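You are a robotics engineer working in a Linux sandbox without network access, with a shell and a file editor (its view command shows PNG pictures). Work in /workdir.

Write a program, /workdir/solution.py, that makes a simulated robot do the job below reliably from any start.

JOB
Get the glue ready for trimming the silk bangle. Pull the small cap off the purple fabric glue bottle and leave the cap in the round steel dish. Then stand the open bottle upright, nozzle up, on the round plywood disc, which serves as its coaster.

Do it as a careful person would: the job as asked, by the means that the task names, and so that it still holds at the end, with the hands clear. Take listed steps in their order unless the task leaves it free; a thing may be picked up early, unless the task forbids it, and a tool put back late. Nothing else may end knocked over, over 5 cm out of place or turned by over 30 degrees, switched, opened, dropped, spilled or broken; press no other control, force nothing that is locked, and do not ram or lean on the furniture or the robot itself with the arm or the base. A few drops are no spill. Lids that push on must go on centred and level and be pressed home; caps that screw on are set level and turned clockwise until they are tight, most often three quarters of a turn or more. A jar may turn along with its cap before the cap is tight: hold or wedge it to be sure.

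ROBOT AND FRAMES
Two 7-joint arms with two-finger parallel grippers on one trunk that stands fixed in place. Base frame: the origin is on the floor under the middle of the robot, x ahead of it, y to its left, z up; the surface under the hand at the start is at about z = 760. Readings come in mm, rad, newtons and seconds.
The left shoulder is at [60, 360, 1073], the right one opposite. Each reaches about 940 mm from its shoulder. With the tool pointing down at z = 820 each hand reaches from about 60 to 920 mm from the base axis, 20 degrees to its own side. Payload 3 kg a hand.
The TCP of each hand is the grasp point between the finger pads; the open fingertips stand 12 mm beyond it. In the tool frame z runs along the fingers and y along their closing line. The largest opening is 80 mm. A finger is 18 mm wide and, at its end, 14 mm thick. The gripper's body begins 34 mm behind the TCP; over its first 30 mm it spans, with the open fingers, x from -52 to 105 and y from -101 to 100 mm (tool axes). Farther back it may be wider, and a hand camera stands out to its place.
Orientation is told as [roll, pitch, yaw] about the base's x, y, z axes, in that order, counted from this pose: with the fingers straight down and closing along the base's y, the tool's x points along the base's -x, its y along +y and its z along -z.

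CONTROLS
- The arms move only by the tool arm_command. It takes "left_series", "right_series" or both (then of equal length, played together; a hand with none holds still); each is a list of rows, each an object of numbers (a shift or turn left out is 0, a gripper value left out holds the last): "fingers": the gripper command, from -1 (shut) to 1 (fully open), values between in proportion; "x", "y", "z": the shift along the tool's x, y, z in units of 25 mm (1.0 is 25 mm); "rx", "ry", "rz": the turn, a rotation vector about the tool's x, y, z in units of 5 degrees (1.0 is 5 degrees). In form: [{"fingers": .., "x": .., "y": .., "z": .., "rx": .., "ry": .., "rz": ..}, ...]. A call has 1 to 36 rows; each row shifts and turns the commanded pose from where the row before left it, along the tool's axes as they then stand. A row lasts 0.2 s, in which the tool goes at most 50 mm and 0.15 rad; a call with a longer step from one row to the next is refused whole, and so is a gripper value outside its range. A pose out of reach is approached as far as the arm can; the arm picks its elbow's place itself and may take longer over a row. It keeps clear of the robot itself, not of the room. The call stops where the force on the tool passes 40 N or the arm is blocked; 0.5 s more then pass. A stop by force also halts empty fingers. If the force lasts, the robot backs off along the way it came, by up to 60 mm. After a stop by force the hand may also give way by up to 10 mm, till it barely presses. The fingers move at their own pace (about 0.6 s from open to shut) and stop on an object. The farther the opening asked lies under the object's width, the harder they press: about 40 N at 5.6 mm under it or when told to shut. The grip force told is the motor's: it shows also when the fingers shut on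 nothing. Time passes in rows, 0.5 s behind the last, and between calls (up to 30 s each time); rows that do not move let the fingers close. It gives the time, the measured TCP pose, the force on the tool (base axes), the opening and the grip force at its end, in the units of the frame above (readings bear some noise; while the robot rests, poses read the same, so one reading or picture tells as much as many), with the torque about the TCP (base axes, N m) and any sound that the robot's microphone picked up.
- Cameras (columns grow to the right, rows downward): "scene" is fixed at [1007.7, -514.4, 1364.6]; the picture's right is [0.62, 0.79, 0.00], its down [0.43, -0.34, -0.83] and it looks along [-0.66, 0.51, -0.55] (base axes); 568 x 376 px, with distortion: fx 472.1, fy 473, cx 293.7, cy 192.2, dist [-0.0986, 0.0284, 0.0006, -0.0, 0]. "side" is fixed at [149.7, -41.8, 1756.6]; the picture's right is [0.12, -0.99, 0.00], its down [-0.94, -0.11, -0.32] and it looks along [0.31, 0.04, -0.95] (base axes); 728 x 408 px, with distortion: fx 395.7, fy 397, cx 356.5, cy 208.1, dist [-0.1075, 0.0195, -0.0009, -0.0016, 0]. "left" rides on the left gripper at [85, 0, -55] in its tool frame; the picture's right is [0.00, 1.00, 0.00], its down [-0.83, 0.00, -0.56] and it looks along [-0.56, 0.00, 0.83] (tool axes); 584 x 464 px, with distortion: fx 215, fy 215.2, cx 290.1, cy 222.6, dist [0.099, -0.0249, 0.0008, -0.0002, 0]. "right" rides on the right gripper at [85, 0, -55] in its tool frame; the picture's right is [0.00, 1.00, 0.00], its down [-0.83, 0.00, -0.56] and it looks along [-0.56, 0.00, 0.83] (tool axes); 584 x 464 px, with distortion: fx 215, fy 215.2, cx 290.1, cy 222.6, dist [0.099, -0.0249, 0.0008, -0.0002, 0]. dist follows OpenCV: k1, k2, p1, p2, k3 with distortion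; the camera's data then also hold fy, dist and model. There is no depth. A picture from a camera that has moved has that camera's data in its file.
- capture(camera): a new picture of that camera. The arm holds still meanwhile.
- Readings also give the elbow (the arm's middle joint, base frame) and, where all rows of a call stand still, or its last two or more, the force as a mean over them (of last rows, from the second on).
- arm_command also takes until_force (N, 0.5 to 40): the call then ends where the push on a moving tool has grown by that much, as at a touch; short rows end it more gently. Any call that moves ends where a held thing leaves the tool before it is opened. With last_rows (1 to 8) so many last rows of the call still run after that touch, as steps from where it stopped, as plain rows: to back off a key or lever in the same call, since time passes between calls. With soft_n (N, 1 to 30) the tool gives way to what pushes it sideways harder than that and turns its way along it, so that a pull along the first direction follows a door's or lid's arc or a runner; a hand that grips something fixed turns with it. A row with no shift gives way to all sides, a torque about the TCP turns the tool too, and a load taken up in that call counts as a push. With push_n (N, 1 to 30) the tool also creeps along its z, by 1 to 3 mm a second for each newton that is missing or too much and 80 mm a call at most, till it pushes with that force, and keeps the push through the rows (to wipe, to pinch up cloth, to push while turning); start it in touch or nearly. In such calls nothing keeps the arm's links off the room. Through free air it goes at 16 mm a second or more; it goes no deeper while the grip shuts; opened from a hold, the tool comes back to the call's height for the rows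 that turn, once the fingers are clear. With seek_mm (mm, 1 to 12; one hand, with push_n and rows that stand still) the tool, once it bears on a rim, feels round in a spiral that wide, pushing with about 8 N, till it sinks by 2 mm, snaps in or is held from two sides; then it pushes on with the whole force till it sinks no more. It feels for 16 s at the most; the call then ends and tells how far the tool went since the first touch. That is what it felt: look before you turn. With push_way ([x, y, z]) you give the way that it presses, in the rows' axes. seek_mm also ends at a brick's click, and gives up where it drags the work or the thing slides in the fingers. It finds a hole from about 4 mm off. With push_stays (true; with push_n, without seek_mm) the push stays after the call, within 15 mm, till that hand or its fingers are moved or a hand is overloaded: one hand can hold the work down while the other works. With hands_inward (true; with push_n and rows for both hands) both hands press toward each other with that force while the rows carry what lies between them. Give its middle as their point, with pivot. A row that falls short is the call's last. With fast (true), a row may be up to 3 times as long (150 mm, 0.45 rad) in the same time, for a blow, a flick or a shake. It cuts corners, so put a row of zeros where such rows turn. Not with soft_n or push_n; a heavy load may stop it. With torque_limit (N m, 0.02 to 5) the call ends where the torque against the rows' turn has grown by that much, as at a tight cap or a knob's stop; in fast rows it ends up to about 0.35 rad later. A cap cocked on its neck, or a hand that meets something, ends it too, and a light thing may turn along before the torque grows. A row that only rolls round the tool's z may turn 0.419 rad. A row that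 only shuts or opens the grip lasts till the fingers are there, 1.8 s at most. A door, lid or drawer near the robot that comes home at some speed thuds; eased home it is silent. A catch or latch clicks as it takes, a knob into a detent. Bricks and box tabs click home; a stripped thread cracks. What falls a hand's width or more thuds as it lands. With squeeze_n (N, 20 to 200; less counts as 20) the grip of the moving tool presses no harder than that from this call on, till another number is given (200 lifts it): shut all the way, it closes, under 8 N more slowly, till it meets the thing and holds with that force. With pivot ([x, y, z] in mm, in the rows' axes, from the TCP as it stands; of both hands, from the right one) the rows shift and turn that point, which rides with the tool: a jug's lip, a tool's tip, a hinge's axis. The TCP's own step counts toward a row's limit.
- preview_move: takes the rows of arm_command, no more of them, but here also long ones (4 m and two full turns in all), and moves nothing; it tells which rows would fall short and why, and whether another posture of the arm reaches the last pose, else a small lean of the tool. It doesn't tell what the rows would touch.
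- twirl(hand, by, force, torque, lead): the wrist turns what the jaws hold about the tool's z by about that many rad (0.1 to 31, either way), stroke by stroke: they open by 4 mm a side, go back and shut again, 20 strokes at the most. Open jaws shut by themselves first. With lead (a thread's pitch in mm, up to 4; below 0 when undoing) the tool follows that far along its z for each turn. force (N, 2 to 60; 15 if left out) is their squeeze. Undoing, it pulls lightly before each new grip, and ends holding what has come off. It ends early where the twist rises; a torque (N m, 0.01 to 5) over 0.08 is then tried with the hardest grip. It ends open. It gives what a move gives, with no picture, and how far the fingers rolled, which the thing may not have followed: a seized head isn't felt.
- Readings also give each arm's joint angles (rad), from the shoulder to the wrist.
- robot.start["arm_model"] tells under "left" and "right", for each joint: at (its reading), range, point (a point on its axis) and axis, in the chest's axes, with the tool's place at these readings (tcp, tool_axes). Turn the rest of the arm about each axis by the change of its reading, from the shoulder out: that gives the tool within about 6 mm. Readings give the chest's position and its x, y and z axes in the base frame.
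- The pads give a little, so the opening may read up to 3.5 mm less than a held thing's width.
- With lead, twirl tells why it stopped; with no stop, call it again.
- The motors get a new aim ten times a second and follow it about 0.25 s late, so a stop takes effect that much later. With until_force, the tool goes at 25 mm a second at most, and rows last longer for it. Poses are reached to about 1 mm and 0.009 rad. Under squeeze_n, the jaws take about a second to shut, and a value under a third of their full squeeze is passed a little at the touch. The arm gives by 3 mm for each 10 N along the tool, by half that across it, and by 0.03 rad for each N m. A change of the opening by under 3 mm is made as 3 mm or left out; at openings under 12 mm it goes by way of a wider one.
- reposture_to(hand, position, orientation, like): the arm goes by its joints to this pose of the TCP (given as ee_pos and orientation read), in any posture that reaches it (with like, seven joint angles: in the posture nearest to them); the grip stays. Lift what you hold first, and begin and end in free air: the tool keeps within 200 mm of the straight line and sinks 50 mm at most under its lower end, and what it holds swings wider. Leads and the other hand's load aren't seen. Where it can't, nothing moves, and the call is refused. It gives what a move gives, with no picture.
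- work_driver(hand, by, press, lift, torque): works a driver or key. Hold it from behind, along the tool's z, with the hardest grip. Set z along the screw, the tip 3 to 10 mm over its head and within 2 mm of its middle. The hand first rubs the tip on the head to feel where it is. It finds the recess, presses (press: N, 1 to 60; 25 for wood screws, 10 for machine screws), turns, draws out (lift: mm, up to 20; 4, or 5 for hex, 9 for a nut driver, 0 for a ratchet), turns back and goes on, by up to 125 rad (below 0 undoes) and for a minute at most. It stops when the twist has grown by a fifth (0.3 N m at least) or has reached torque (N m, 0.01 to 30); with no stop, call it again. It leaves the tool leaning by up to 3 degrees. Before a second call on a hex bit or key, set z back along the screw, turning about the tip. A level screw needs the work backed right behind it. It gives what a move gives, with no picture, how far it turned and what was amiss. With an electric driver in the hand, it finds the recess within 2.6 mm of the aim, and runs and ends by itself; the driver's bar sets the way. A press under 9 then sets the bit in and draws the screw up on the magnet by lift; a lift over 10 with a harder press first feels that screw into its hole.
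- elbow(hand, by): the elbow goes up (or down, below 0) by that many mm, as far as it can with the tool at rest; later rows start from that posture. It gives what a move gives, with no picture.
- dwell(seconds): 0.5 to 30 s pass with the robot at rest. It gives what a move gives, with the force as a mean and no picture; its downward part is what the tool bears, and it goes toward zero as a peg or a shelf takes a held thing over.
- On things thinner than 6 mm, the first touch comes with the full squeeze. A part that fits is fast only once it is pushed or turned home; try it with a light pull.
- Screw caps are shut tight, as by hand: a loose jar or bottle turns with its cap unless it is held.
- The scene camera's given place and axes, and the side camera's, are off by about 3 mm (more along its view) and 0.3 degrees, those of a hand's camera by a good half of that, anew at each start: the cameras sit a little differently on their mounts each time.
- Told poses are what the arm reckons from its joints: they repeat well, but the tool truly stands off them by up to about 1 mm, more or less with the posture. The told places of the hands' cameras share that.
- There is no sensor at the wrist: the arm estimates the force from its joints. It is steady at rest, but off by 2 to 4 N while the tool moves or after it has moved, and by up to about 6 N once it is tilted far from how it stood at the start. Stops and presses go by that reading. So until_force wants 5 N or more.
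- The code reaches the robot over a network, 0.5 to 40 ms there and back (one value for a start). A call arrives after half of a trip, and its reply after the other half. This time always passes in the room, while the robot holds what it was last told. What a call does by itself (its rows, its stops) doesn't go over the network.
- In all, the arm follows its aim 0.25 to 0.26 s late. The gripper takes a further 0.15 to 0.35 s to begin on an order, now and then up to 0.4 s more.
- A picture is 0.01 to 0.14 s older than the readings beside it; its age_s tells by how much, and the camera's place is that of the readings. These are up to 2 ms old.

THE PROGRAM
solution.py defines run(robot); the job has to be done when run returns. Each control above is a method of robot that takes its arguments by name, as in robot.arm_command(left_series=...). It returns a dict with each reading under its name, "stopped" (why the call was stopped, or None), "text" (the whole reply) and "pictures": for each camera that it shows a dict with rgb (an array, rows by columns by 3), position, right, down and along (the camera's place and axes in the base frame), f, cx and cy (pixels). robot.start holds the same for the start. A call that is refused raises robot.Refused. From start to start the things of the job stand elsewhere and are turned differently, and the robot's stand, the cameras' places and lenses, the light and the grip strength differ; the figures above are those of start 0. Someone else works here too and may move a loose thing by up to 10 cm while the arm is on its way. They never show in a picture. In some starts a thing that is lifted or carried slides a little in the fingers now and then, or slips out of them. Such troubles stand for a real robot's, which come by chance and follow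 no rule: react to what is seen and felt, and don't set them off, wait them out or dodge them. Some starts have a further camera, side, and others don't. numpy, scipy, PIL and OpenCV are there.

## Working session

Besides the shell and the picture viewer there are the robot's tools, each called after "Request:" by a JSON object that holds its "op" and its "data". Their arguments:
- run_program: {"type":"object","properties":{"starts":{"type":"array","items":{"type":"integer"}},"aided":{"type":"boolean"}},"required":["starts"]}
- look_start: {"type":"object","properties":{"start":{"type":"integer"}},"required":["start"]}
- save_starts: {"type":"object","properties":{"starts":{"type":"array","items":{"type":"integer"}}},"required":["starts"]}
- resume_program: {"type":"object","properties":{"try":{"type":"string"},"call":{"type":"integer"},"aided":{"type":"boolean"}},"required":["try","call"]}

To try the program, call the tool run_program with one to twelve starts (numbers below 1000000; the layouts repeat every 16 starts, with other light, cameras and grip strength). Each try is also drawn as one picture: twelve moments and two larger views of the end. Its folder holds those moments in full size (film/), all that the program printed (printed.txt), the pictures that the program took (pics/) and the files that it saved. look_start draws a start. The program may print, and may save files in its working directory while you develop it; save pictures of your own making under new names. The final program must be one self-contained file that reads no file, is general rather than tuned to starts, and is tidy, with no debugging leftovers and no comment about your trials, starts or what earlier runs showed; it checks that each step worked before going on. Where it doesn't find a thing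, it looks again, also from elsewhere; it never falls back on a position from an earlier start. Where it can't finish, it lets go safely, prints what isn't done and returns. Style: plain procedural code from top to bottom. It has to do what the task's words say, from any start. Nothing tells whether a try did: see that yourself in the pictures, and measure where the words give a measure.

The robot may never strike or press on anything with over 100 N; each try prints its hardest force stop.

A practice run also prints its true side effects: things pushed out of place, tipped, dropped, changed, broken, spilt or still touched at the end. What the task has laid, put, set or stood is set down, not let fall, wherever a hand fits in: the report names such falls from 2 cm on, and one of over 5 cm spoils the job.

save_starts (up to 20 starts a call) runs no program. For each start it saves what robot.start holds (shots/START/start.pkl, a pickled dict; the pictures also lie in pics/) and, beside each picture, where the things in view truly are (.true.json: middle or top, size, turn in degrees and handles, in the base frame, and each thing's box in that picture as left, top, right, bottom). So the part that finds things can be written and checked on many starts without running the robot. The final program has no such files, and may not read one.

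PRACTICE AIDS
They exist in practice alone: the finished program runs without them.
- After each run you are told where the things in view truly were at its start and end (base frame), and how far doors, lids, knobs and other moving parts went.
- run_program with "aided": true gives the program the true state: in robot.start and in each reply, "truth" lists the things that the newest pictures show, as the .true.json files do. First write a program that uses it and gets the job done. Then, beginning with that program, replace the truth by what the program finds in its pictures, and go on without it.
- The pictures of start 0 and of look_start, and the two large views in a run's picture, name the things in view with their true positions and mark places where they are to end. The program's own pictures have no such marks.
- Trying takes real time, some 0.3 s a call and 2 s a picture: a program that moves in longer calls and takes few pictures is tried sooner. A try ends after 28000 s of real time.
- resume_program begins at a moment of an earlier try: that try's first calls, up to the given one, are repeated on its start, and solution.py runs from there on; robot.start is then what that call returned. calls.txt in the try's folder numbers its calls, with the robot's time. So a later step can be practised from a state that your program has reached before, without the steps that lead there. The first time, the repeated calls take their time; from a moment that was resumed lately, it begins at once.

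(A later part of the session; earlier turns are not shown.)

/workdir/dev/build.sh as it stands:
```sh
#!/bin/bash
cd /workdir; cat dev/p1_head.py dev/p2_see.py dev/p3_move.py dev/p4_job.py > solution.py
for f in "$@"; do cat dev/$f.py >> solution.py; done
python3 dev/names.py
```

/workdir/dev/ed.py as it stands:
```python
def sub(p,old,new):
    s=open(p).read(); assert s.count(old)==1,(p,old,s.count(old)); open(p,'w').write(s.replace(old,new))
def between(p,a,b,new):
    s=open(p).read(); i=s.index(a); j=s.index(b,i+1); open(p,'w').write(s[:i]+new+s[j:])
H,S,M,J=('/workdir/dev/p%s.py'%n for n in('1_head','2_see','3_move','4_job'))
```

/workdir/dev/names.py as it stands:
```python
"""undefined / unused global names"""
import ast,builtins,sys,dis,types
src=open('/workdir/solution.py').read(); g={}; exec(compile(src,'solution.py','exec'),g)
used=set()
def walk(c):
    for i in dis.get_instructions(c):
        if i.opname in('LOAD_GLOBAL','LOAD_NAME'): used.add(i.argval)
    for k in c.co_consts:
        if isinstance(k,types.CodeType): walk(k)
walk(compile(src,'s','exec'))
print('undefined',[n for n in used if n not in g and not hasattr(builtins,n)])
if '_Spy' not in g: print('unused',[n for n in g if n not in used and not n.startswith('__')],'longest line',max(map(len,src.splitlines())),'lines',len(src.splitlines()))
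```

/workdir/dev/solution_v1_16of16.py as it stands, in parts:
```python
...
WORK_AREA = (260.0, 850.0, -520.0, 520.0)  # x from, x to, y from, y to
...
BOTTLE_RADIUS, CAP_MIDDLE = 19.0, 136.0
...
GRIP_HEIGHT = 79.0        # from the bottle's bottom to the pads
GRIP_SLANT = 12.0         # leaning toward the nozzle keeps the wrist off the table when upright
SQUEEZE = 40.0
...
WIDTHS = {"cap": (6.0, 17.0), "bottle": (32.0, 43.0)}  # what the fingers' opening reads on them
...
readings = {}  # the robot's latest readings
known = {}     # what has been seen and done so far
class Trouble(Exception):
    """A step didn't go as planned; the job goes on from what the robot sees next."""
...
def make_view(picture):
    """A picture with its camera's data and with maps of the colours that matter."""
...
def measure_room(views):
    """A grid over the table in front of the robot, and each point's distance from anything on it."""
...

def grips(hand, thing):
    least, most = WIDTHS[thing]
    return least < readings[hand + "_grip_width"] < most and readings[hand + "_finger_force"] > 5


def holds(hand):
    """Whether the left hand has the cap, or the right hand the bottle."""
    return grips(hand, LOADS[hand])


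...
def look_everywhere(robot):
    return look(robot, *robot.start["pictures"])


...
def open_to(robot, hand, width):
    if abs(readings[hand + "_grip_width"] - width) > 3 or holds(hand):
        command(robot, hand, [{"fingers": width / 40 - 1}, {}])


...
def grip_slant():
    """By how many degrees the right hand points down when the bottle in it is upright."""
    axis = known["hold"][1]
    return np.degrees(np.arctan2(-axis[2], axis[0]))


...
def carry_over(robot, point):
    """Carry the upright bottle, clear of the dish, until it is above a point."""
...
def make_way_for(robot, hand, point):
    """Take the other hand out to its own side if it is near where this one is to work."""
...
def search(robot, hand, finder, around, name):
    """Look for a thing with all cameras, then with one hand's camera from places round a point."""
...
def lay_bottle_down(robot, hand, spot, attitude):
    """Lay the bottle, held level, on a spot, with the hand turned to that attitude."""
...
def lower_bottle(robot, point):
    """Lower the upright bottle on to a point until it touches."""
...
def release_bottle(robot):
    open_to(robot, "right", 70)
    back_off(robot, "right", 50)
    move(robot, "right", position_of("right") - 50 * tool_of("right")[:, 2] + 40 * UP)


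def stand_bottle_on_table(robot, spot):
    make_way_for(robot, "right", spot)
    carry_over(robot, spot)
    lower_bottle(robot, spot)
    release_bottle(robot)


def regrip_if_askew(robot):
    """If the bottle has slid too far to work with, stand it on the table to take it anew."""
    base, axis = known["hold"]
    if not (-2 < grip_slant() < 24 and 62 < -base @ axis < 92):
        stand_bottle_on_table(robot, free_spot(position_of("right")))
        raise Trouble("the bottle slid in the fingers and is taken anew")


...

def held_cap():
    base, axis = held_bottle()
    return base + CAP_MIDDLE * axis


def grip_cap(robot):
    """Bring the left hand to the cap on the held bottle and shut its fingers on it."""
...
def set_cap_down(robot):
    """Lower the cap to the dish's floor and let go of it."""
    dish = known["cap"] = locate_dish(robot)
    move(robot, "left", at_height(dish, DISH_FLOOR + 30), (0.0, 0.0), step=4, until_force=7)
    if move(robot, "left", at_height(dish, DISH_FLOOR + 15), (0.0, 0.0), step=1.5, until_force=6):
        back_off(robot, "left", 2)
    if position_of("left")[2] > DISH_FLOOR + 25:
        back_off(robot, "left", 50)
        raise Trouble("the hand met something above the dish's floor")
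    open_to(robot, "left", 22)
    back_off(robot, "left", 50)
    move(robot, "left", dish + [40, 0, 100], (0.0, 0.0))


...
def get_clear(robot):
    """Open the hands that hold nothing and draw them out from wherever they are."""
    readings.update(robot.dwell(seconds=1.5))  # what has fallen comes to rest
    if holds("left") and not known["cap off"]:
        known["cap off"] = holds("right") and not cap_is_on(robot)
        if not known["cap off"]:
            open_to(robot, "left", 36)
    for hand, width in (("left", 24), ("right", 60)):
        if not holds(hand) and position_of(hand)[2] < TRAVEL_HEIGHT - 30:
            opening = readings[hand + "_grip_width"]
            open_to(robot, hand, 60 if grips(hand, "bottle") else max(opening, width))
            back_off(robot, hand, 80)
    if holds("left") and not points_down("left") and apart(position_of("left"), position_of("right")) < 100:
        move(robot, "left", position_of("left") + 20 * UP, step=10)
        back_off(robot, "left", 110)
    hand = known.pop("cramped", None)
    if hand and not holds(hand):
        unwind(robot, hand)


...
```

View /workdir/dev/pics/o.png

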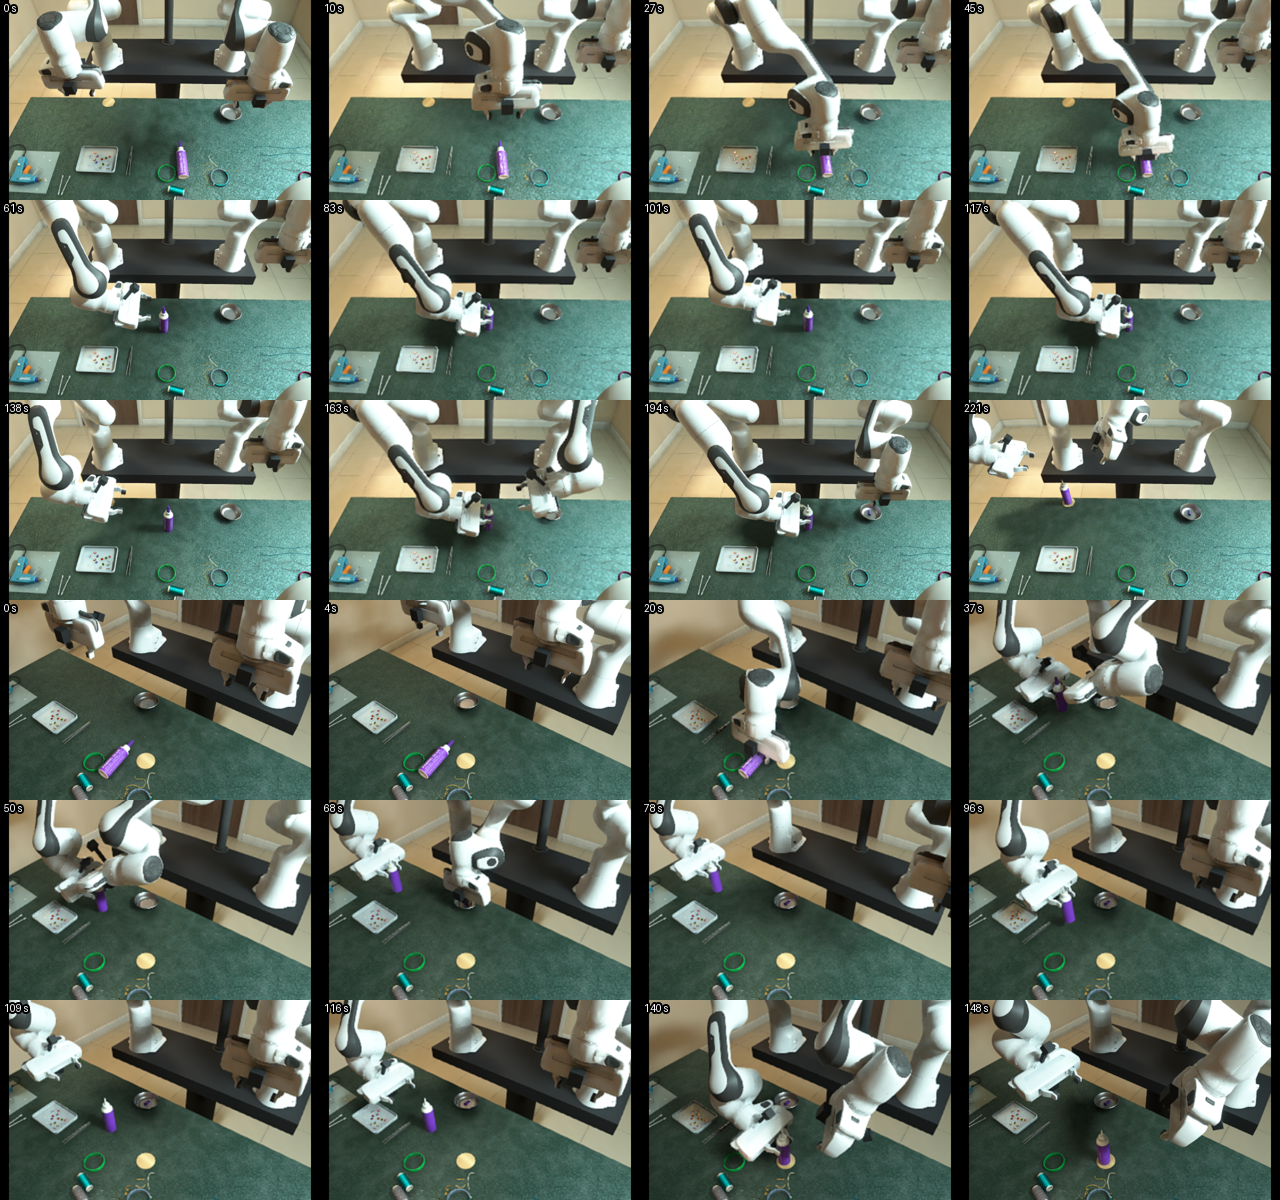

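```bash
cd /workdir; python - <<'E'
import glob,re,ast
for f in sorted(glob.glob('runs/01[0-5]_start*/dbg.txt')+glob.glob('runs/00[6-8]_start*/dbg.txt')):
    L=open(f).read().split('\n'); cap=None
    for i,l in enumerate(L):
        m=re.search(r"\(' cap', (\[[^\]]*\])",l)
        if m: cap=ast.literal_eval(m.group(1))
        if ' L shut<grip_cap' in l:
            p=ast.literal_eval(re.search(r'(\[[^\]]*\])',l).group(1))
            w=re.search(r' w (\S+)',l).group(1)
            w2=re.search(r' w (\S+)',L[i+1]); F=re.search(r' F (\[[^\]]*\])',L[i+1])
            print(f.split('/')[1],'tcp-cap',[a-b for a,b in zip(p,cap)],'w',w,'after',w2 and w2.group(1),'pop' in L[i+1])
E
grep -n "set_cap_down" runs/011_start33/dbg.txt runs/011_start36/dbg.txt runs/012_start50/dbg.txt | cut -c1-220
```

```text
008_start18 tcp-cap [0, 0, -3] w 11.5 after 11.5 True
008_start20 tcp-cap [0, 1, 1] w 11.4 after 11.4 True
008_start25 tcp-cap [-1, 0, -1] w 11.8 after 11.8 True
008_start26 tcp-cap [0, 1, -2] w 11.9 after 11.9 True
008_start28 tcp-cap [0, -1, 1] w 11.3 after 11.3 True
008_start31 tcp-cap [0, 1, 0] w 12.1 after 12.1 True
010_start16 tcp-cap [0, 2, -1] w 12.2 after 12.2 True
010_start17 tcp-cap [0, 3, -1] w 12.3 after 12.3 True
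010_start19 tcp-cap [-1, 2, 1] w 11.2 after 11.2 True
010_start21 tcp-cap [0, 1, -1] w 11.8 after 11.8 True
010_start29 tcp-cap [-1, 1, 2] w 11.4 after 11.4 True
010_start31 tcp-cap [0, 2, -1] w 12.1 after 12.1 True
010_start31 tcp-cap [-1, 2, 0] w 12.2 after 12.2 False
011_start33 tcp-cap [0, 0, 0] w 11.9 after 11.9 True
011_start36 tcp-cap [2, 0, -2] w 11.8 after 11.8 True
011_start38 tcp-cap [0, 2, 4] w 11.2 after 11.2 True
011_start39 tcp-cap [0, 0, 1] w 11.6 after 11.6 True
011_start40 tcp-cap [-1, 2, -2] w 12.0 after 12.0 True
011_start43 tcp-cap [0, 2, -1] w 11.9 after 11.9 True
011_start45 tcp-cap [0, 1, 2] w 11.4 after 11.4 True
011_start46 tcp-cap [0, 1, 0] w 12.1 after 12.1 True
012_start17 tcp-cap [0, 3, 0] w 11.8 after 11.8 True
012_start37 tcp-cap [-1, 1, 0] w 11.4 after 11.4 True
012_start41 tcp-cap [-1, 1, -1] w 12.2 after 12.2 True
012_start42 tcp-cap [0, 1, 4] w 10.9 after 10.9 True
012_start44 tcp-cap [1, 3, 2] w 11.5 after 11.5 True
012_start47 tcp-cap [1, 2, 3] w 11.2 after 11.2 True
012_start48 tcp-cap [0, 0, -2] w 12.2 after 12.2 True
012_start50 tcp-cap [-1, 2, -2] w 12.2 after 12.0 True
015_start16 tcp-cap [0, 1, -1] w 12.2 after 12.2 True
015_start42 tcp-cap [0, 2, 2] w 11.2 after 11.1 True
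015_start43 tcp-cap [0, 1, -1] w 11.9 after 11.9 True
runs/011_start33/dbg.txt:47:43 64.2 L locate_dish<set_cap_down [428, -34, 821] [0, 0, 0] F [1, -1, 0] w 11.2 38.0 q [0.8, 0.4, -0.0, 2.3, 0.0, 0.5, 0.8]  
runs/011_start33/dbg.txt:48:44   pic left locate_dish<set_cap_down [('ttle', [551, -285, 884], 0), ('dish', [428, -33, 776], 0), ('disc', [633, 124, 761], 0), (' cap', [431, -33, 820], 69)]
runs/011_start33/dbg.txt:49:45 66.3 L set_cap_down<leave_cap_in_dish [425, -35, 797] [0, 0, 0] F [2, 0, -1] w 10.9 38.0 q [0.8, 0.5, -0.0, 2.2, 0.0, 0.4, 0.8]  
runs/011_start33/dbg.txt:50:46 69.2 L set_cap_down<leave_cap_in_dish [426, -35, 781] [0, 0, 0] F [2, 1, -1] w 10.9 38.0 q [0.8, 0.5, -0.0, 2.2, 0.0, 0.4, 0.8]  
runs/011_start33/dbg.txt:51:47 70.5 L open_to<set_cap_down [426, -35, 781] [0, 0, 0] F [2, 1, -1] w 22.1 38.0 q [0.8, 0.5, -0.0, 2.2, 0.0, 0.4, 0.8]  
runs/011_start33/dbg.txt:52:48 72.0 L back_off<set_cap_down [425, -35, 831] [0, 0, 0] F [0, 0, -2] w 22.1 38.0 q [0.8, 0.4, -0.0, 2.3, 0.0, 0.5, 0.8]  
runs/011_start33/dbg.txt:53:49 73.5 L set_cap_down<leave_cap_in_dish [465, -35, 892] [0, 0, 0] F [0, 1, -2] w 22.1 38.0 q [0.8, 0.3, -0.0, 2.2, 0.0, 0.7, 0.8]  
runs/011_start36/dbg.txt:45:41 59.3 L locate_dish<set_cap_down [462, 260, 820] [0, 0, 0] F [0, 0, -2] w 11.8 37.8 q [0.5, 0.2, -0.2, 2.7, 0.1, 0.3, 0.2]  
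runs/011_start36/dbg.txt:46:42   pic left locate_dish<set_cap_down [('ttle', [527, 15, 849], 1), ('dish', [460, 261, 776], 0), ('disc', [553, -135, 761], 0), (' cap', [460, 259, 822], 65)]
runs/011_start36/dbg.txt:47:43 61.4 L set_cap_down<leave_cap_in_dish [461, 262, 797] [0, 0, 0] F [1, -1, 0] w 11.8 37.8 q [0.4, 0.3, -0.2, 2.7, 0.2, 0.2, 0.1]  
runs/011_start36/dbg.txt:48:44 64.3 L set_cap_down<leave_cap_in_dish [461, 261, 782] [0, 0, 0] F [1, 0, 0] w 11.8 37.8 q [0.4, 0.3, -0.1, 2.7, 0.2, 0.2, 0.1]  
runs/011_start36/dbg.txt:49:45 65.6 L open_to<set_cap_down [460, 261, 782] [0, 0, 0] F [1, 0, 0] w 21.8 37.8 q [0.4, 0.3, -0.1, 2.7, 0.2, 0.2, 0.1]  
runs/011_start36/dbg.txt:50:46 67.1 L back_off<set_cap_down [460, 261, 832] [0, 0, 0] F [0, -1, 1] w 21.8 37.8 q [0.5, 0.1, -0.2, 2.7, 0.1, 0.3, 0.2]  
runs/011_start36/dbg.txt:51:47 68.6 L set_cap_down<leave_cap_in_dish [501, 261, 891] [0, 0, 0] F [1, -2, -1] w 21.8 37.8 q [0.5, 0.0, -0.2, 2.6, 0.0, 0.5, 0.2]  
runs/012_start50/dbg.txt:67:63 91.4 L locate_dish<set_cap_down [578, 164, 820] [0, 0, 0] F [0, -1, -1] w 12.2 37.9 q [0.2, 0.4, 0.2, 2.2, -0.2, 0.5, 0.5]  
runs/012_start50/dbg.txt:68:64   pic left locate_dish<set_cap_down [('ttle', [471, -240, 881], 1), ('dish', [578, 167, 776], 0), ('disc', [614, -58, 761], 0), (' cap', [580, 165, 822], 1)]
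runs/012_start50/dbg.txt:69:65 93.6 L set_cap_down<leave_cap_in_dish [575, 166, 797] [0, 0, 0] F [0, -1, 1] w 12.2 37.9 q [0.2, 0.5, 0.2, 2.2, -0.2, 0.5, 0.5]  
runs/012_start50/dbg.txt:70:66 96.8 L set_cap_down<leave_cap_in_dish [575, 164, 782] [0, 0, 0] F [0, -2, 0] w 12.2 37.9 q [0.2, 0.5, 0.2, 2.2, -0.2, 0.4, 0.5]  
runs/012_start50/dbg.txt:71:67 98.1 L open_to<set_cap_down [575, 164, 782] [0, 0, 0] F [0, -2, -1] w 22.1 37.9 q [0.2, 0.5, 0.2, 2.2, -0.2, 0.4, 0.5]  
runs/012_start50/dbg.txt:72:68 99.6 L back_off<set_cap_down [574, 164, 832] [0, 0, 0] F [1, -1, -2] w 22.1 37.9 q [0.2, 0.4, 0.2, 2.2, -0.1, 0.5, 0.5]  
runs/012_start50/dbg.txt:73:69 101.1 L set_cap_down<leave_cap_in_dish [614, 165, 891] [0, 0, 0] F [-1, -3, -1] w 22.1 37.9 q [0.1, 0.4, 0.2, 2.1, -0.1, 0.7, 0.4]  
```

```bash
cd /workdir; python - <<'E'
exec(open('/workdir/dev/ed.py').read())
sub(H,'''GRIP_SLANT = 12.0 ''','''CAP_GRIP_HEIGHT = 140.0   # the same for the cap, so that the fingertips clear the bottle's collar
GRIP_SLANT = 12.0 ''')
sub(M,'''def grips(hand, thing):
    least, most = WIDTHS[thing]
    return least < readings[hand + "_grip_width"] < most and readings[hand + "_finger_force"] > 5
''','''def squeezes(hand):
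    return readings[hand + "_finger_force"] > 5


def grips(hand, thing):
    least, most = WIDTHS[thing]
    return squeezes(hand) and least < readings[hand + "_grip_width"] < most
''')
sub(M,'''- width) > 3 or holds(hand):''','''- width) > 3 or squeezes(hand):''')
sub(J,'''    return base + CAP_MIDDLE * axis


def grip_cap''','''    return base + CAP_GRIP_HEIGHT * axis


def grip_cap''')
sub(J,'''def held_cap():
''','''def held_cap():
    """Where to grip the cap on the held bottle."""
''')
sub(J,'''DISH_FLOOR + 25:''','''DISH_FLOOR + 28:''')
sub(J,'''def stand_bottle_on_table(robot, spot):
    make_way_for(robot, "right", spot)
    carry_over(robot, spot)
    lower_bottle(robot, spot)
    release_bottle(robot)
''','''def put_bottle_on_table(robot, spot):
    """Stand the held bottle on a spot, or lay it there if it has swung too far to stay standing."""
    make_way_for(robot, "right", spot)
    carry_over(robot, spot)
    if grip_slant() < -6:
        lay_bottle_down(robot, "right", spot, (0.0, -grip_slant()))
    else:
        lower_bottle(robot, spot)
        release_bottle(robot)
''')
s=open(J).read().replace('stand_bottle_on_table','put_bottle_on_table').replace("stand it on the table to take it anew","put it on the table to take it anew"); open(J,'w').write(s)
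sub(J,'''            opening = readings[hand + "_grip_width"]
            open_to(robot, hand, 60 if grips(hand, "bottle") else max(opening, width))
''','''            opening = readings[hand + "_grip_width"] + (20 if squeezes(hand) else 0)
            open_to(robot, hand, float(np.clip(opening, width, 80)))
''')
E
dev/build.sh; diff dev/solution_v1_16of16.py solution.py
cat > dev/res115.py <<'E'


# ======== resumed state of 017_start115 after the cap is in the dish, bottle askew in the hand
_survey=survey
def _prelude(robot):
    known["room"]=measure_room(look_everywhere(robot))
    known["steel dish"]=np.array([436,274,791.]); known["plywood disc"]=np.array([561,-193,763.])
    known["bottle"]=np.array([530,0,760.]); known["cap"]=np.array([436,274,772.])
    s=np.radians(12); ax=np.array([np.cos(s),0,-np.sin(s)])
    known["hold"]=(-79*ax,ax)
    known.update({"surveyed":True,"cap off":True,"cap in dish":True})
STEPS=(("surveyed",_prelude,"x"),)+STEPS[1:]
E
dev/build.sh dbg res115
```

```text
undefined []
unused ['run'] longest line 109 lines 1063
40a41
> CAP_GRIP_HEIGHT = 140.0   # the same for the cap, so that the fingertips clear the bottle's collar
407a409,412
> def squeezes(hand):
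>     return readings[hand + "_finger_force"] > 5
> 
> 
410c415
<     return least < readings[hand + "_grip_width"] < most and readings[hand + "_finger_force"] > 5
---
>     return squeezes(hand) and least < readings[hand + "_grip_width"] < most
464c469
<     if abs(readings[hand + "_grip_width"] - width) > 3 or holds(hand):
---
>     if abs(readings[hand + "_grip_width"] - width) > 3 or squeezes(hand):
704c709,710
< def stand_bottle_on_table(robot, spot):
---
> def put_bottle_on_table(robot, spot):
>     """Stand the held bottle on a spot, or lay it there if it has swung too far to stay standing."""
707,708c713,717
<     lower_bottle(robot, spot)
<     release_bottle(robot)
---
>     if grip_slant() < -6:
>         lay_bottle_down(robot, "right", spot, (0.0, -grip_slant()))
>     else:
>         lower_bottle(robot, spot)
>         release_bottle(robot)
712c721
<     """If the bottle has slid too far to work with, stand it on the table to take it anew."""
---
>     """If the bottle has slid too far to work with, put it on the table to take it anew."""
715c724
<         stand_bottle_on_table(robot, free_spot(position_of("right")))
---
>         put_bottle_on_table(robot, free_spot(position_of("right")))
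728a738
>     """Where to grip the cap on the held bottle."""
730c740
<     return base + CAP_MIDDLE * axis
---
>     return base + CAP_GRIP_HEIGHT * axis
838c848
<     stand_bottle_on_table(robot, free_spot([530, max(middle[1] + 250, 80)]))
---
>     put_bottle_on_table(robot, free_spot([530, max(middle[1] + 250, 80)]))
874c884
<     if position_of("left")[2] > DISH_FLOOR + 25:
---
>     if position_of("left")[2] > DISH_FLOOR + 28:
986,987c996,997
<             opening = readings[hand + "_grip_width"]
<             open_to(robot, hand, 60 if grips(hand, "bottle") else max(opening, width))
---
>             opening = readings[hand + "_grip_width"] + (20 if squeezes(hand) else 0)
>             open_to(robot, hand, float(np.clip(opening, width, 80)))
1009c1019
<             stand_bottle_on_table(robot, spot)
---
>             put_bottle_on_table(robot, spot)
undefined ['HOOK']
```

Request:
{"op": "resume_program", "data": {"try": "017_start115", "call": 77, "aided": true}}

```text
start 115: the program ran to its end; ended at 189 s after 49 calls; force stops 0; side effects: none; picture: runs/022_start115/film.png
truly, at the start (base frame, mm): fabric glue bottle middle [682.0, 3.0, 779.0], turned 94.0 degrees; steel dish middle [436.0, 274.0, 776.0], turned 133.0 degrees; plywood pendant disc middle [561.0, -193.0, 761.0], turned 27.0 degrees; pearl bead chain middle [679.0, 124.0, 761.0]; tweezer leg middle [673.0, -200.0, 764.0], turned to -0.0 degrees (shut 0.0, open 5.0); tweezers middle [685.0, -194.0, 764.0], turned -2.0 degrees; round stone middle [671.0, -280.0, 765.0], turned 35.0 degrees; round stone middle [677.0, -293.0, 765.0], turned -14.0 degrees; gold ball chain middle [723.0, 101.0, 761.0]; white stone strip middle [690.0, -280.0, 765.0], turned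 59.0 degrees; glue cap middle [619.0, -1.0, 779.0], turned 94.0 degrees; peacock silk bangle middle [751.0, 142.0, 766.0], turned -90.0 degrees; round stone middle [682.0, -309.0, 765.0], turned 57.0 degrees; oval stone middle [655.0, -343.0, 765.0], turned -83.0 degrees; oval stone middle [670.0, -329.0, 765.0], turned -11.0 degrees; oval stone middle [706.0, -280.0, 765.0], turned -57.0 degrees
truly, at the end (base frame, mm): fabric glue bottle middle [563.0, -196.0, 836.0], turned -15.0 degrees; steel dish middle [436.0, 274.0, 776.0], turned 133.0 degrees; plywood pendant disc middle [561.0, -193.0, 761.0], turned 27.0 degrees; round stone middle [671.0, -280.0, 765.0], turned 35.0 degrees; round stone middle [677.0, -293.0, 765.0], turned -14.0 degrees; round stone middle [682.0, -309.0, 765.0], turned 57.0 degrees; stone tray middle [685.0, -325.0, 767.0], turned -90.0 degrees; white stone strip middle [690.0, -280.0, 765.0], turned 59.0 degrees; oval stone middle [704.0, -300.0, 765.0], turned 33.0 degrees; oval stone middle [706.0, -280.0, 765.0], turned -57.0 degrees; round stone middle [717.0, -308.0, 765.0], turned -21.0 degrees; tweezer leg middle [673.0, -200.0, 764.0], turned to -0.0 degrees (shut 0.0, open 5.0); red stone strip middle [722.0, -278.0, 765.0], turned -81.0 degrees; tweezers middle [685.0, -194.0, 764.0], turned -2.0 degrees; thread wisp middle [706.0, -43.0, 767.0]; plastic bangle middle [735.0, -54.0, 766.0], turned -90.0 degrees
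truly, parts that move: tweezer leg turns from 0 (shut) to 5 (open) degrees: -0 at the start, -0 to -0 on the way, -0 at the end; glue gun trigger turns from 0 (shut) to 22 (open) degrees: -0 at the start, -0 to -0 on the way, -0 at the end
Trying again: the bottle slid in the fingers and is taken anew
The job is done.
```

```bash
cd /workdir; cut -c1-200 runs/022_start115/dbg.txt | sed 's/ q \[[^]]*\]//' | sed -n 1,45p
```

```text
1   pic side look_everywhere<_prelude [('ttle', [529, -4, 887], 26), ('dish', [436, 274, 776], 0), ('disc', [561, -193, 761], 0), (' cap', [429, 272, 772], 94)]
2 109.4 R carry<carry_over [561, -193, 889] [0, 78, -90] F [-4, 0, -2] w 21.8 37.8  
3 111.1 L open_to<bring_bottle_over_disc [474, 273, 891] [0, 0, 0] F [-1, 1, 0] w 80.0 37.8  
4 112.8 L rise<travel [474, 273, 1010] [0, 0, 0] F [-2, 1, 0] w 80.0 37.8  
5 116.1 L travel<bring_bottle_over_disc [514, -89, 1010] [0, -30, -65] F [0, 0, -1] w 80.0 37.8  
6 117.6 L travel<bring_bottle_over_disc [512, -89, 925] [0, -30, -65] F [0, -1, 0] w 80.0 37.8  
7   pic left bring_bottle_over_disc<stand_bottle_on_disc [('ttle', [560, -194, 885], 26), ('dish', [436, 274, 776], 0), ('disc', [561, -193, 761], 0)]
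    hold h=82.9 slant=-9.8 err [-0.2 -6.3 -3.6] tilt 21.6/26
8 119.2 L rise<travel [512, -88, 1010] [0, -30, -65] F [0, 0, 0] w 80.0 37.8  
9 122.6 L travel<make_way_for [450, 380, 1039] [0, 0, 0] F [0, 0, 0] w 80.0 37.8  
10 125.3 R carry<carry_over [637, 56, 888] [1, 84, -89] F [-4, 0, -2] w 80.0 37.8  
11 130.2 R lay_bottle_down<put_bottle_on_table [635, 30, 888] [0, 10, 0] F [0, 0, 1] w 80.0 37.8  
12 133.1 R lay_bottle_down<put_bottle_on_table [635, 30, 791] [0, 10, 0] F [-2, 1, 0] w 80.0 37.8  
13 135.2 R lay_bottle_down<put_bottle_on_table [636, 30, 782] [0, 10, 0] F [-2, 1, 1] w 80.0 37.8  stopped in row 8 (right hand): the force on the tool changed b
14 136.5 R open_to<lay_bottle_down [636, 30, 782] [0, 10, 0] F [-2, 1, 1] w 80.0 59.8  
15 138.6 R back_off<lay_bottle_down [653, 31, 880] [0, 10, 0] F [-1, 0, 0] w 80.0 59.8  
16 dwell
17 142.3 R back_off<get_clear [667, 31, 959] [0, 10, 0] F [-1, 1, 1] w 80.0 59.8  
18 143.6 R open_to<grip_bottle [667, 31, 959] [0, 10, 0] F [-1, 1, 1] w 80.0 79.8  
19   pic side look_everywhere<search [('ttle', [640, 30, 779], 90), ('dish', [436, 274, 776], 0), ('disc', [561, -193, 761], 0), (' cap', [429, 272, 772], 94)]
20 145.2 R rise<travel [667, 31, 1010] [0, 10, 0] F [0, 1, 2] w 80.0 79.8  
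21 146.9 R travel<close_in_on_bottle [606, 30, 1010] [0, -12, 0] F [-2, -1, 1] w 80.0 79.8  
22 148.6 R travel<close_in_on_bottle [605, 30, 906] [0, -12, 0] F [-2, -1, 0] w 80.0 79.8  
23   pic right close_in_on_bottle<grip_bottle [('ttle', [640, 30, 779], 90), ('dish', [436, 274, 776], 0), ('disc', [561, -193, 761], 0), (' cap', [429, 272, 772], 94)]
24 150.3 R close_in_on_bottle<grip_bottle [623, 31, 842] [0, -12, 0] F [-2, -1, 1] w 80.0 79.8  
25   pic right close_in_on_bottle<grip_bottle [('ttle', [640, 30, 779], 90), ('dish', [436, 274, 776], 0), ('disc', [561, -193, 761], 0), (' cap', [429, 272, 772], 94)]
26 151.8 R open_to<grip_bottle [623, 31, 842] [0, -12, -1] F [-2, 0, 2] w 80.0 59.8  
27 152.9 R grip_bottle<hold_bottle [626, 30, 823] [0, -12, 0] F [0, 0, 1] w 80.0 59.8  
28 156.8 R grip_bottle<hold_bottle [636, 31, 779] [0, -12, 0] F [-2, 1, 1] w 80.0 59.8  
29 158.3 R shut<grip_bottle [636, 31, 779] [0, -12, 0] F [-2, 1, 1] w 80.0 37.9  
    hold h=79.2 slant=11.9 err [2.  0.8 0. ] tilt 90.0/90
30 159.4 L travel<make_way_for [450, 410, 1040] [0, 0, 0] F [0, 0, 0] w 80.0 37.9  
31 161.6 R hold_bottle<stand_bottle_on_disc [636, 30, 829] [0, -12, 0] F [-2, -2, -1] w 80.0 37.9  
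32 162.9 R hold_bottle<stand_bottle_on_disc [590, 61, 829] [0, -12, 0] F [-1, 0, 0] w 80.0 37.9  
33 168.2 R carry<hold_bottle [590, 60, 890] [0, 78, -90] F [-2, -1, -2] w 80.0 37.9  
34 170.9 R carry<carry_over [561, -193, 887] [1, 78, -88] F [-2, -2, -2] w 80.0 37.9  
35 174.4 L travel<bring_bottle_over_disc [513, -89, 1010] [0, -30, -65] F [0, 1, 0] w 80.0 37.9  
36 175.9 L travel<bring_bottle_over_disc [512, -89, 925] [0, -30, -65] F [0, 0, 0] w 80.0 37.9  
37   pic left bring_bottle_over_disc<stand_bottle_on_disc [('ttle', [561, -193, 883], 0), ('dish', [436, 274, 776], 0), ('disc', [561, -193, 761], 0)]
    hold h=77.4 slant=11.4 err [-3.9  4.6 -0.4] tilt 0.7/0
38 177.8 R carry<bring_bottle_over_disc [564, -195, 856] [-1, 78, -90] F [-3, -2, -2] w 80.0 37.9  
39   pic left bring_bottle_over_disc<stand_bottle_on_disc [('ttle', [564, -195, 851], 1), ('dish', [436, 274, 776], 0), ('disc', [561, -193, 761], 0)]
    hold h=76.3 slant=11.1 err [-4.4  6.1  1.4] tilt 1.1/1
40 179.0 R carry<lower_bottle [564, -196, 849] [-1, 79, -91] F [-2, -1, -1] w 80.0 37.9  
41 181.3 R carry<lower_bottle [564, -196, 840] [1, 79, -90] F [-3, -2, -1] w 80.0 37.9  stopped in row 9 (right hand): the force on the tool changed by as much a
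```

View /workdir/runs/022_start115/film.png

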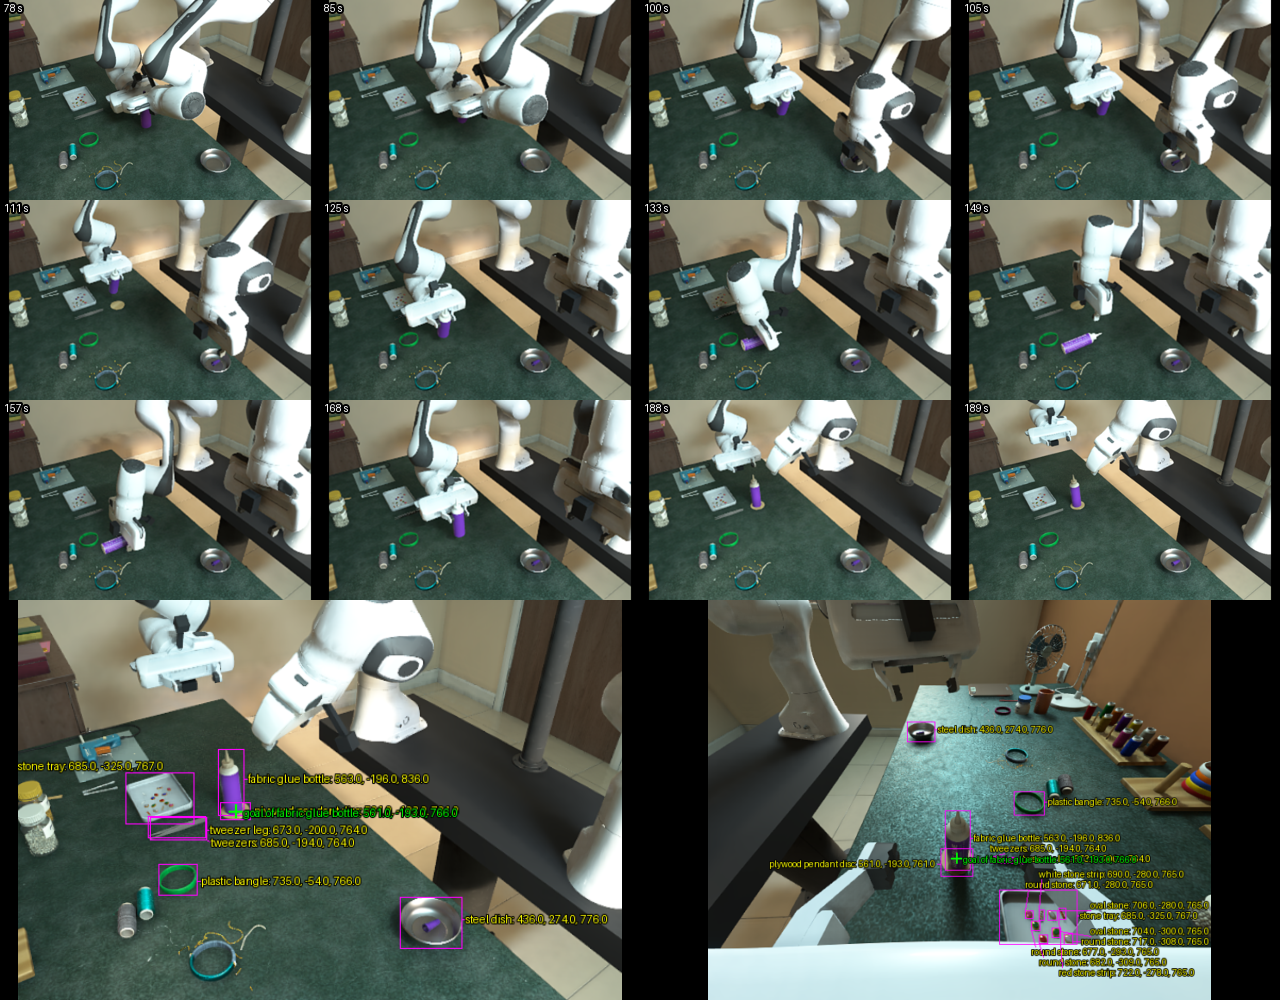

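```bash
cd /workdir; python - <<'E'
exec(open('/workdir/dev/ed.py').read())
sub(J,'if grip_slant() < -6:','if grip_slant() < -4:')
E
cat > dev/res115.py <<'E'


# ======== resumed state of 017_start115 with the left fingers on the collar
def _prelude(robot):
    known["room"]=measure_room([make_view(p) for p in _P])
    known["steel dish"]=np.array([436,274,791.]); known["plywood disc"]=np.array([561,-193,763.])
    known["bottle"]=np.array([530,0,760.]); known["cap"]=np.array([530,0,772.])
    s=np.radians(12); ax=np.array([np.cos(s),0,-np.sin(s)])
    known["hold"]=(-79*ax,ax)
    known.update({"surveyed":True})
    raise Trouble("forced: the fingers missed the cap")
def measure_room(views):
    x, y = np.meshgrid(np.arange(*WORK_AREA[:2], 5.), np.arange(*WORK_AREA[2:], 5.))
    return x,y,np.full_like(x,200.)
_P=[]
STEPS=(("surveyed",_prelude,"x"),)+STEPS[1:]
E
dev/build.sh dbg res115
```

```text
undefined ['HOOK']
```

Request:
{"op": "resume_program", "data": {"try": "017_start115", "call": 59, "aided": true}}

```text
start 115: the program ran to its end; ended at 173 s after 52 calls; force stops 0; side effects: none; picture: runs/023_start115/film.png
truly, at the start (base frame, mm): fabric glue bottle middle [682.0, 3.0, 779.0], turned 94.0 degrees; steel dish middle [436.0, 274.0, 776.0], turned 133.0 degrees; plywood pendant disc middle [561.0, -193.0, 761.0], turned 27.0 degrees; pearl bead chain middle [679.0, 124.0, 761.0]; tweezer leg middle [673.0, -200.0, 764.0], turned to -0.0 degrees (shut 0.0, open 5.0); tweezers middle [685.0, -194.0, 764.0], turned -2.0 degrees; round stone middle [671.0, -280.0, 765.0], turned 35.0 degrees; round stone middle [677.0, -293.0, 765.0], turned -14.0 degrees; gold ball chain middle [723.0, 101.0, 761.0]; white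 stone strip middle [690.0, -280.0, 765.0], turned 59.0 degrees; glue cap middle [619.0, -1.0, 779.0], turned 94.0 degrees; peacock silk bangle middle [751.0, 142.0, 766.0], turned -90.0 degrees; round stone middle [682.0, -309.0, 765.0], turned 57.0 degrees; oval stone middle [655.0, -343.0, 765.0], turned -83.0 degrees; oval stone middle [670.0, -329.0, 765.0], turned -11.0 degrees; oval stone middle [706.0, -280.0, 765.0], turned -57.0 degrees
truly, at the end (base frame, mm): fabric glue bottle middle [440.0, -282.0, 833.0], turned -15.0 degrees; steel dish middle [436.0, 273.0, 776.0], turned 133.0 degrees; plywood pendant disc middle [561.0, -193.0, 761.0], turned 27.0 degrees; glue cap middle [431.0, 272.0, 772.0], turned -86.0 degrees; oval stone middle [670.0, -329.0, 765.0], turned -11.0 degrees; silk strand middle [636.0, 451.0, 761.0]; oval stone middle [686.0, -337.0, 765.0], turned -80.0 degrees; stone tray middle [685.0, -325.0, 767.0], turned -90.0 degrees; round stone middle [682.0, -309.0, 765.0], turned 57.0 degrees; round stone middle [677.0, -293.0, 765.0], turned -14.0 degrees; round stone middle [671.0, -280.0, 765.0], turned 35.0 degrees; round stone middle [697.0, -328.0, 765.0], turned 70.0 degrees; white stone strip middle [690.0, -280.0, 765.0], turned 59.0 degrees; oval stone middle [704.0, -300.0, 765.0], turned 33.0 degrees; oval stone middle [706.0, -280.0, 765.0], turned -57.0 degrees; round stone middle [717.0, -308.0, 765.0], turned -21.0 degrees
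truly, parts that move: tweezer leg turns from 0 (shut) to 5 (open) degrees: -0 at the start, -0 to -0 on the way, -0 at the end; kitchen scale tare button slides from 0 (shut) to 2 (open) mm: -0 at the start, -0 to -0 on the way, -0 at the end; glue gun trigger turns from 0 (shut) to 22 (open) degrees: -0 at the start, -0 to -0 on the way, -0 at the end
Trying again: forced: the fingers missed the cap
Giving up: the cap is nowhere to be seen
Not done: leave the cap in the steel dish; stand the bottle on the plywood disc
```

```bash
cd /workdir; cut -c1-200 runs/023_start115/dbg.txt | sed 's/ q \[[^]]*\]//' | sed -n 1,48p; dev/build.sh
```

```text
1 dwell
2 83.6 L open_to<get_clear [531, -2, 908] [0, 65, 90] F [0, 0, 0] w 40.9 37.9  
3 85.5 L back_off<get_clear [531, 71, 941] [0, 65, 90] F [0, 0, 0] w 40.9 37.9  
4 87.0 L rise<travel [531, 71, 1010] [0, 65, 90] F [0, 0, 0] w 40.9 37.9  
5 91.8 L travel<make_way_for [450, 350, 1039] [0, 0, 0] F [0, 0, 0] w 40.9 37.9  
6 93.3 R carry<carry_over [529, -2, 889] [0, 78, -90] F [-4, -3, -4] w 40.9 37.9  
7   pic right cap_is_on<pull_cap_off [('ttle', [529, -3, 885], 0), ('dish', [436, 274, 776], 0), ('disc', [561, -193, 761], 0), (' cap', [529, -2, 948], 0)]
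8   pic right pull_cap_off [('ttle', [529, -3, 885], 0), ('dish', [436, 274, 776], 0), ('disc', [561, -193, 761], 0), (' cap', [529, -2, 948], 0)]
    hold h=81.7 slant=11.6 err [ 0.6  3.5 -4.6] tilt 0.5/0
9 96.1 R carry<pull_cap_off [530, -4, 854] [0, 78, -90] F [-2, -2, -2] w 40.9 37.9  
10 97.6 L open_to<grip_cap [450, 349, 1039] [0, 0, 0] F [0, 0, 1] w 80.0 37.9  
11 102.3 L grip_cap<pull_cap_off [531, 117, 968] [1, 65, 90] F [0, 0, 0] w 80.0 37.9  
12   pic left grip_cap<pull_cap_off [('ttle', [530, -4, 850], 0), ('dish', [436, 274, 776], 0), ('disc', [561, -193, 761], 0), (' cap', [530, -3, 913], 0)]
13   pic right grip_cap<pull_cap_off [('ttle', [530, -4, 850], 0), ('dish', [436, 274, 776], 0), ('disc', [561, -193, 761], 0), (' cap', [530, -3, 913], 0)]
    hold h=80.9 slant=11.6 err [ 1.1  2.8 -3.5] tilt 0.5/0
14 103.7 R carry<grip_cap [530, -4, 855] [0, 78, -90] F [-5, -1, -3] w 80.0 37.9  
15 105.2 L open_to<grip_cap [531, 118, 968] [1, 65, 90] F [0, 1, 1] w 36.4 37.9  
16 106.8 L grip_cap<pull_cap_off [532, 43, 936] [0, 65, 90] F [0, 0, 0] w 36.4 37.9  
17   pic left grip_cap<pull_cap_off [('ttle', [530, -4, 850], 0), ('dish', [436, 274, 776], 0), ('disc', [561, -193, 761], 0), (' cap', [530, -5, 913], 0)]
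18   pic right grip_cap<pull_cap_off [('ttle', [530, -4, 850], 0), ('dish', [436, 274, 776], 0), ('disc', [561, -193, 761], 0), (' cap', [530, -4, 913], 0)]
    hold h=81.1 slant=11.8 err [ 1.1  2.2 -3.6] tilt 0.4/0
19 108.2 L grip_cap<pull_cap_off [531, 25, 926] [1, 65, 91] F [-1, -1, 0] w 36.4 37.9  
20 110.7 L grip_cap<pull_cap_off [532, -2, 913] [-1, 65, 89] F [0, 0, 1] w 36.4 37.9  
21 112.2 L shut<grip_cap [531, -2, 913] [-1, 65, 89] F [-3, 0, 2] w 11.7 37.9  
22 115.5 L pull_cap_off [531, -2, 946] [0, 65, 90] F [1, 0, -1] w 11.7 37.9 pop 
23 117.2 L pull_cap_off [532, 42, 947] [0, 65, 90] F [0, -2, 0] w 11.7 37.9  
24 119.5 L pull_cap_off [532, 107, 834] [1, 65, 91] F [0, 0, 0] w 11.7 37.9  
25   pic right cap_is_on<pull_cap_off [('ttle', [530, -4, 850], 0), ('dish', [436, 274, 776], 0), ('disc', [561, -193, 761], 0), (' cap', [532, 104, 834], 1)]
26 124.3 L locate_dish<set_cap_down [436, 275, 821] [0, 0, 0] F [0, 0, 1] w 11.7 37.9  
27   pic left locate_dish<set_cap_down [('ttle', [530, -4, 850], 0), ('dish', [436, 274, 776], 0), ('disc', [561, -193, 761], 0), (' cap', [435, 274, 819], 65)]
28 126.7 L set_cap_down<leave_cap_in_dish [435, 273, 796] [0, 0, 0] F [-1, 0, 1] w 11.7 37.9  
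29 129.6 L set_cap_down<leave_cap_in_dish [433, 273, 782] [0, 0, 0] F [-1, 1, 2] w 11.7 37.9  
30 130.9 L open_to<set_cap_down [433, 273, 780] [0, 0, 0] F [-1, -1, 1] w 21.8 37.9  
31 132.4 L back_off<set_cap_down [433, 273, 831] [0, 0, 0] F [-1, 1, 1] w 21.8 37.9  
32 133.9 L set_cap_down<leave_cap_in_dish [474, 274, 891] [0, 0, 0] F [-1, 1, 0] w 21.8 37.9  
33 135.7 L rise<travel [474, 273, 1010] [0, 0, 0] F [-1, 1, 0] w 21.8 37.9  
34 137.0 L travel<search [435, 273, 1009] [0, 0, 0] F [0, 0, 0] w 21.8 37.9  
35 138.9 L travel<search [434, 474, 1011] [0, 0, 0] F [-1, 0, 1] w 21.8 37.9  
36 141.0 L travel<search [565, 272, 1010] [0, 0, 0] F [0, 1, 0] w 21.8 37.9  
37 142.5 R carry<carry_over [530, -4, 890] [0, 78, -90] F [-4, -2, -3] w 21.8 37.9  
38 144.6 R carry<carry_over [530, -179, 892] [0, 78, -90] F [-4, 0, -4] w 21.8 37.9  
39 146.8 L travel<search [434, 74, 1009] [0, 0, 0] F [-1, 1, 1] w 21.8 37.9  
40 149.9 L travel<search [566, 480, 1011] [0, 0, 0] F [-2, 0, 1] w 21.8 37.9  
41 151.6 R carry<carry_over [530, -279, 892] [0, 78, -90] F [-3, -2, -2] w 21.8 37.9  
42 155.1 L travel<search [563, -27, 1007] [0, 0, 0] F [0, 1, 0] w 21.8 37.9  
43 158.2 L travel<search [398, 373, 1010] [0, 0, 0] F [-1, 0, 1] w 21.8 37.9  
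44 159.9 R carry<carry_over [440, -282, 891] [-1, 78, -91] F [-2, -3, -2] w 21.8 37.9  
45 161.7 R carry<lower_bottle [440, -282, 851] [1, 78, -89] F [-4, -4, -2] w 21.8 37.9  
undefined []
unused ['run'] longest line 109 lines 1063
```

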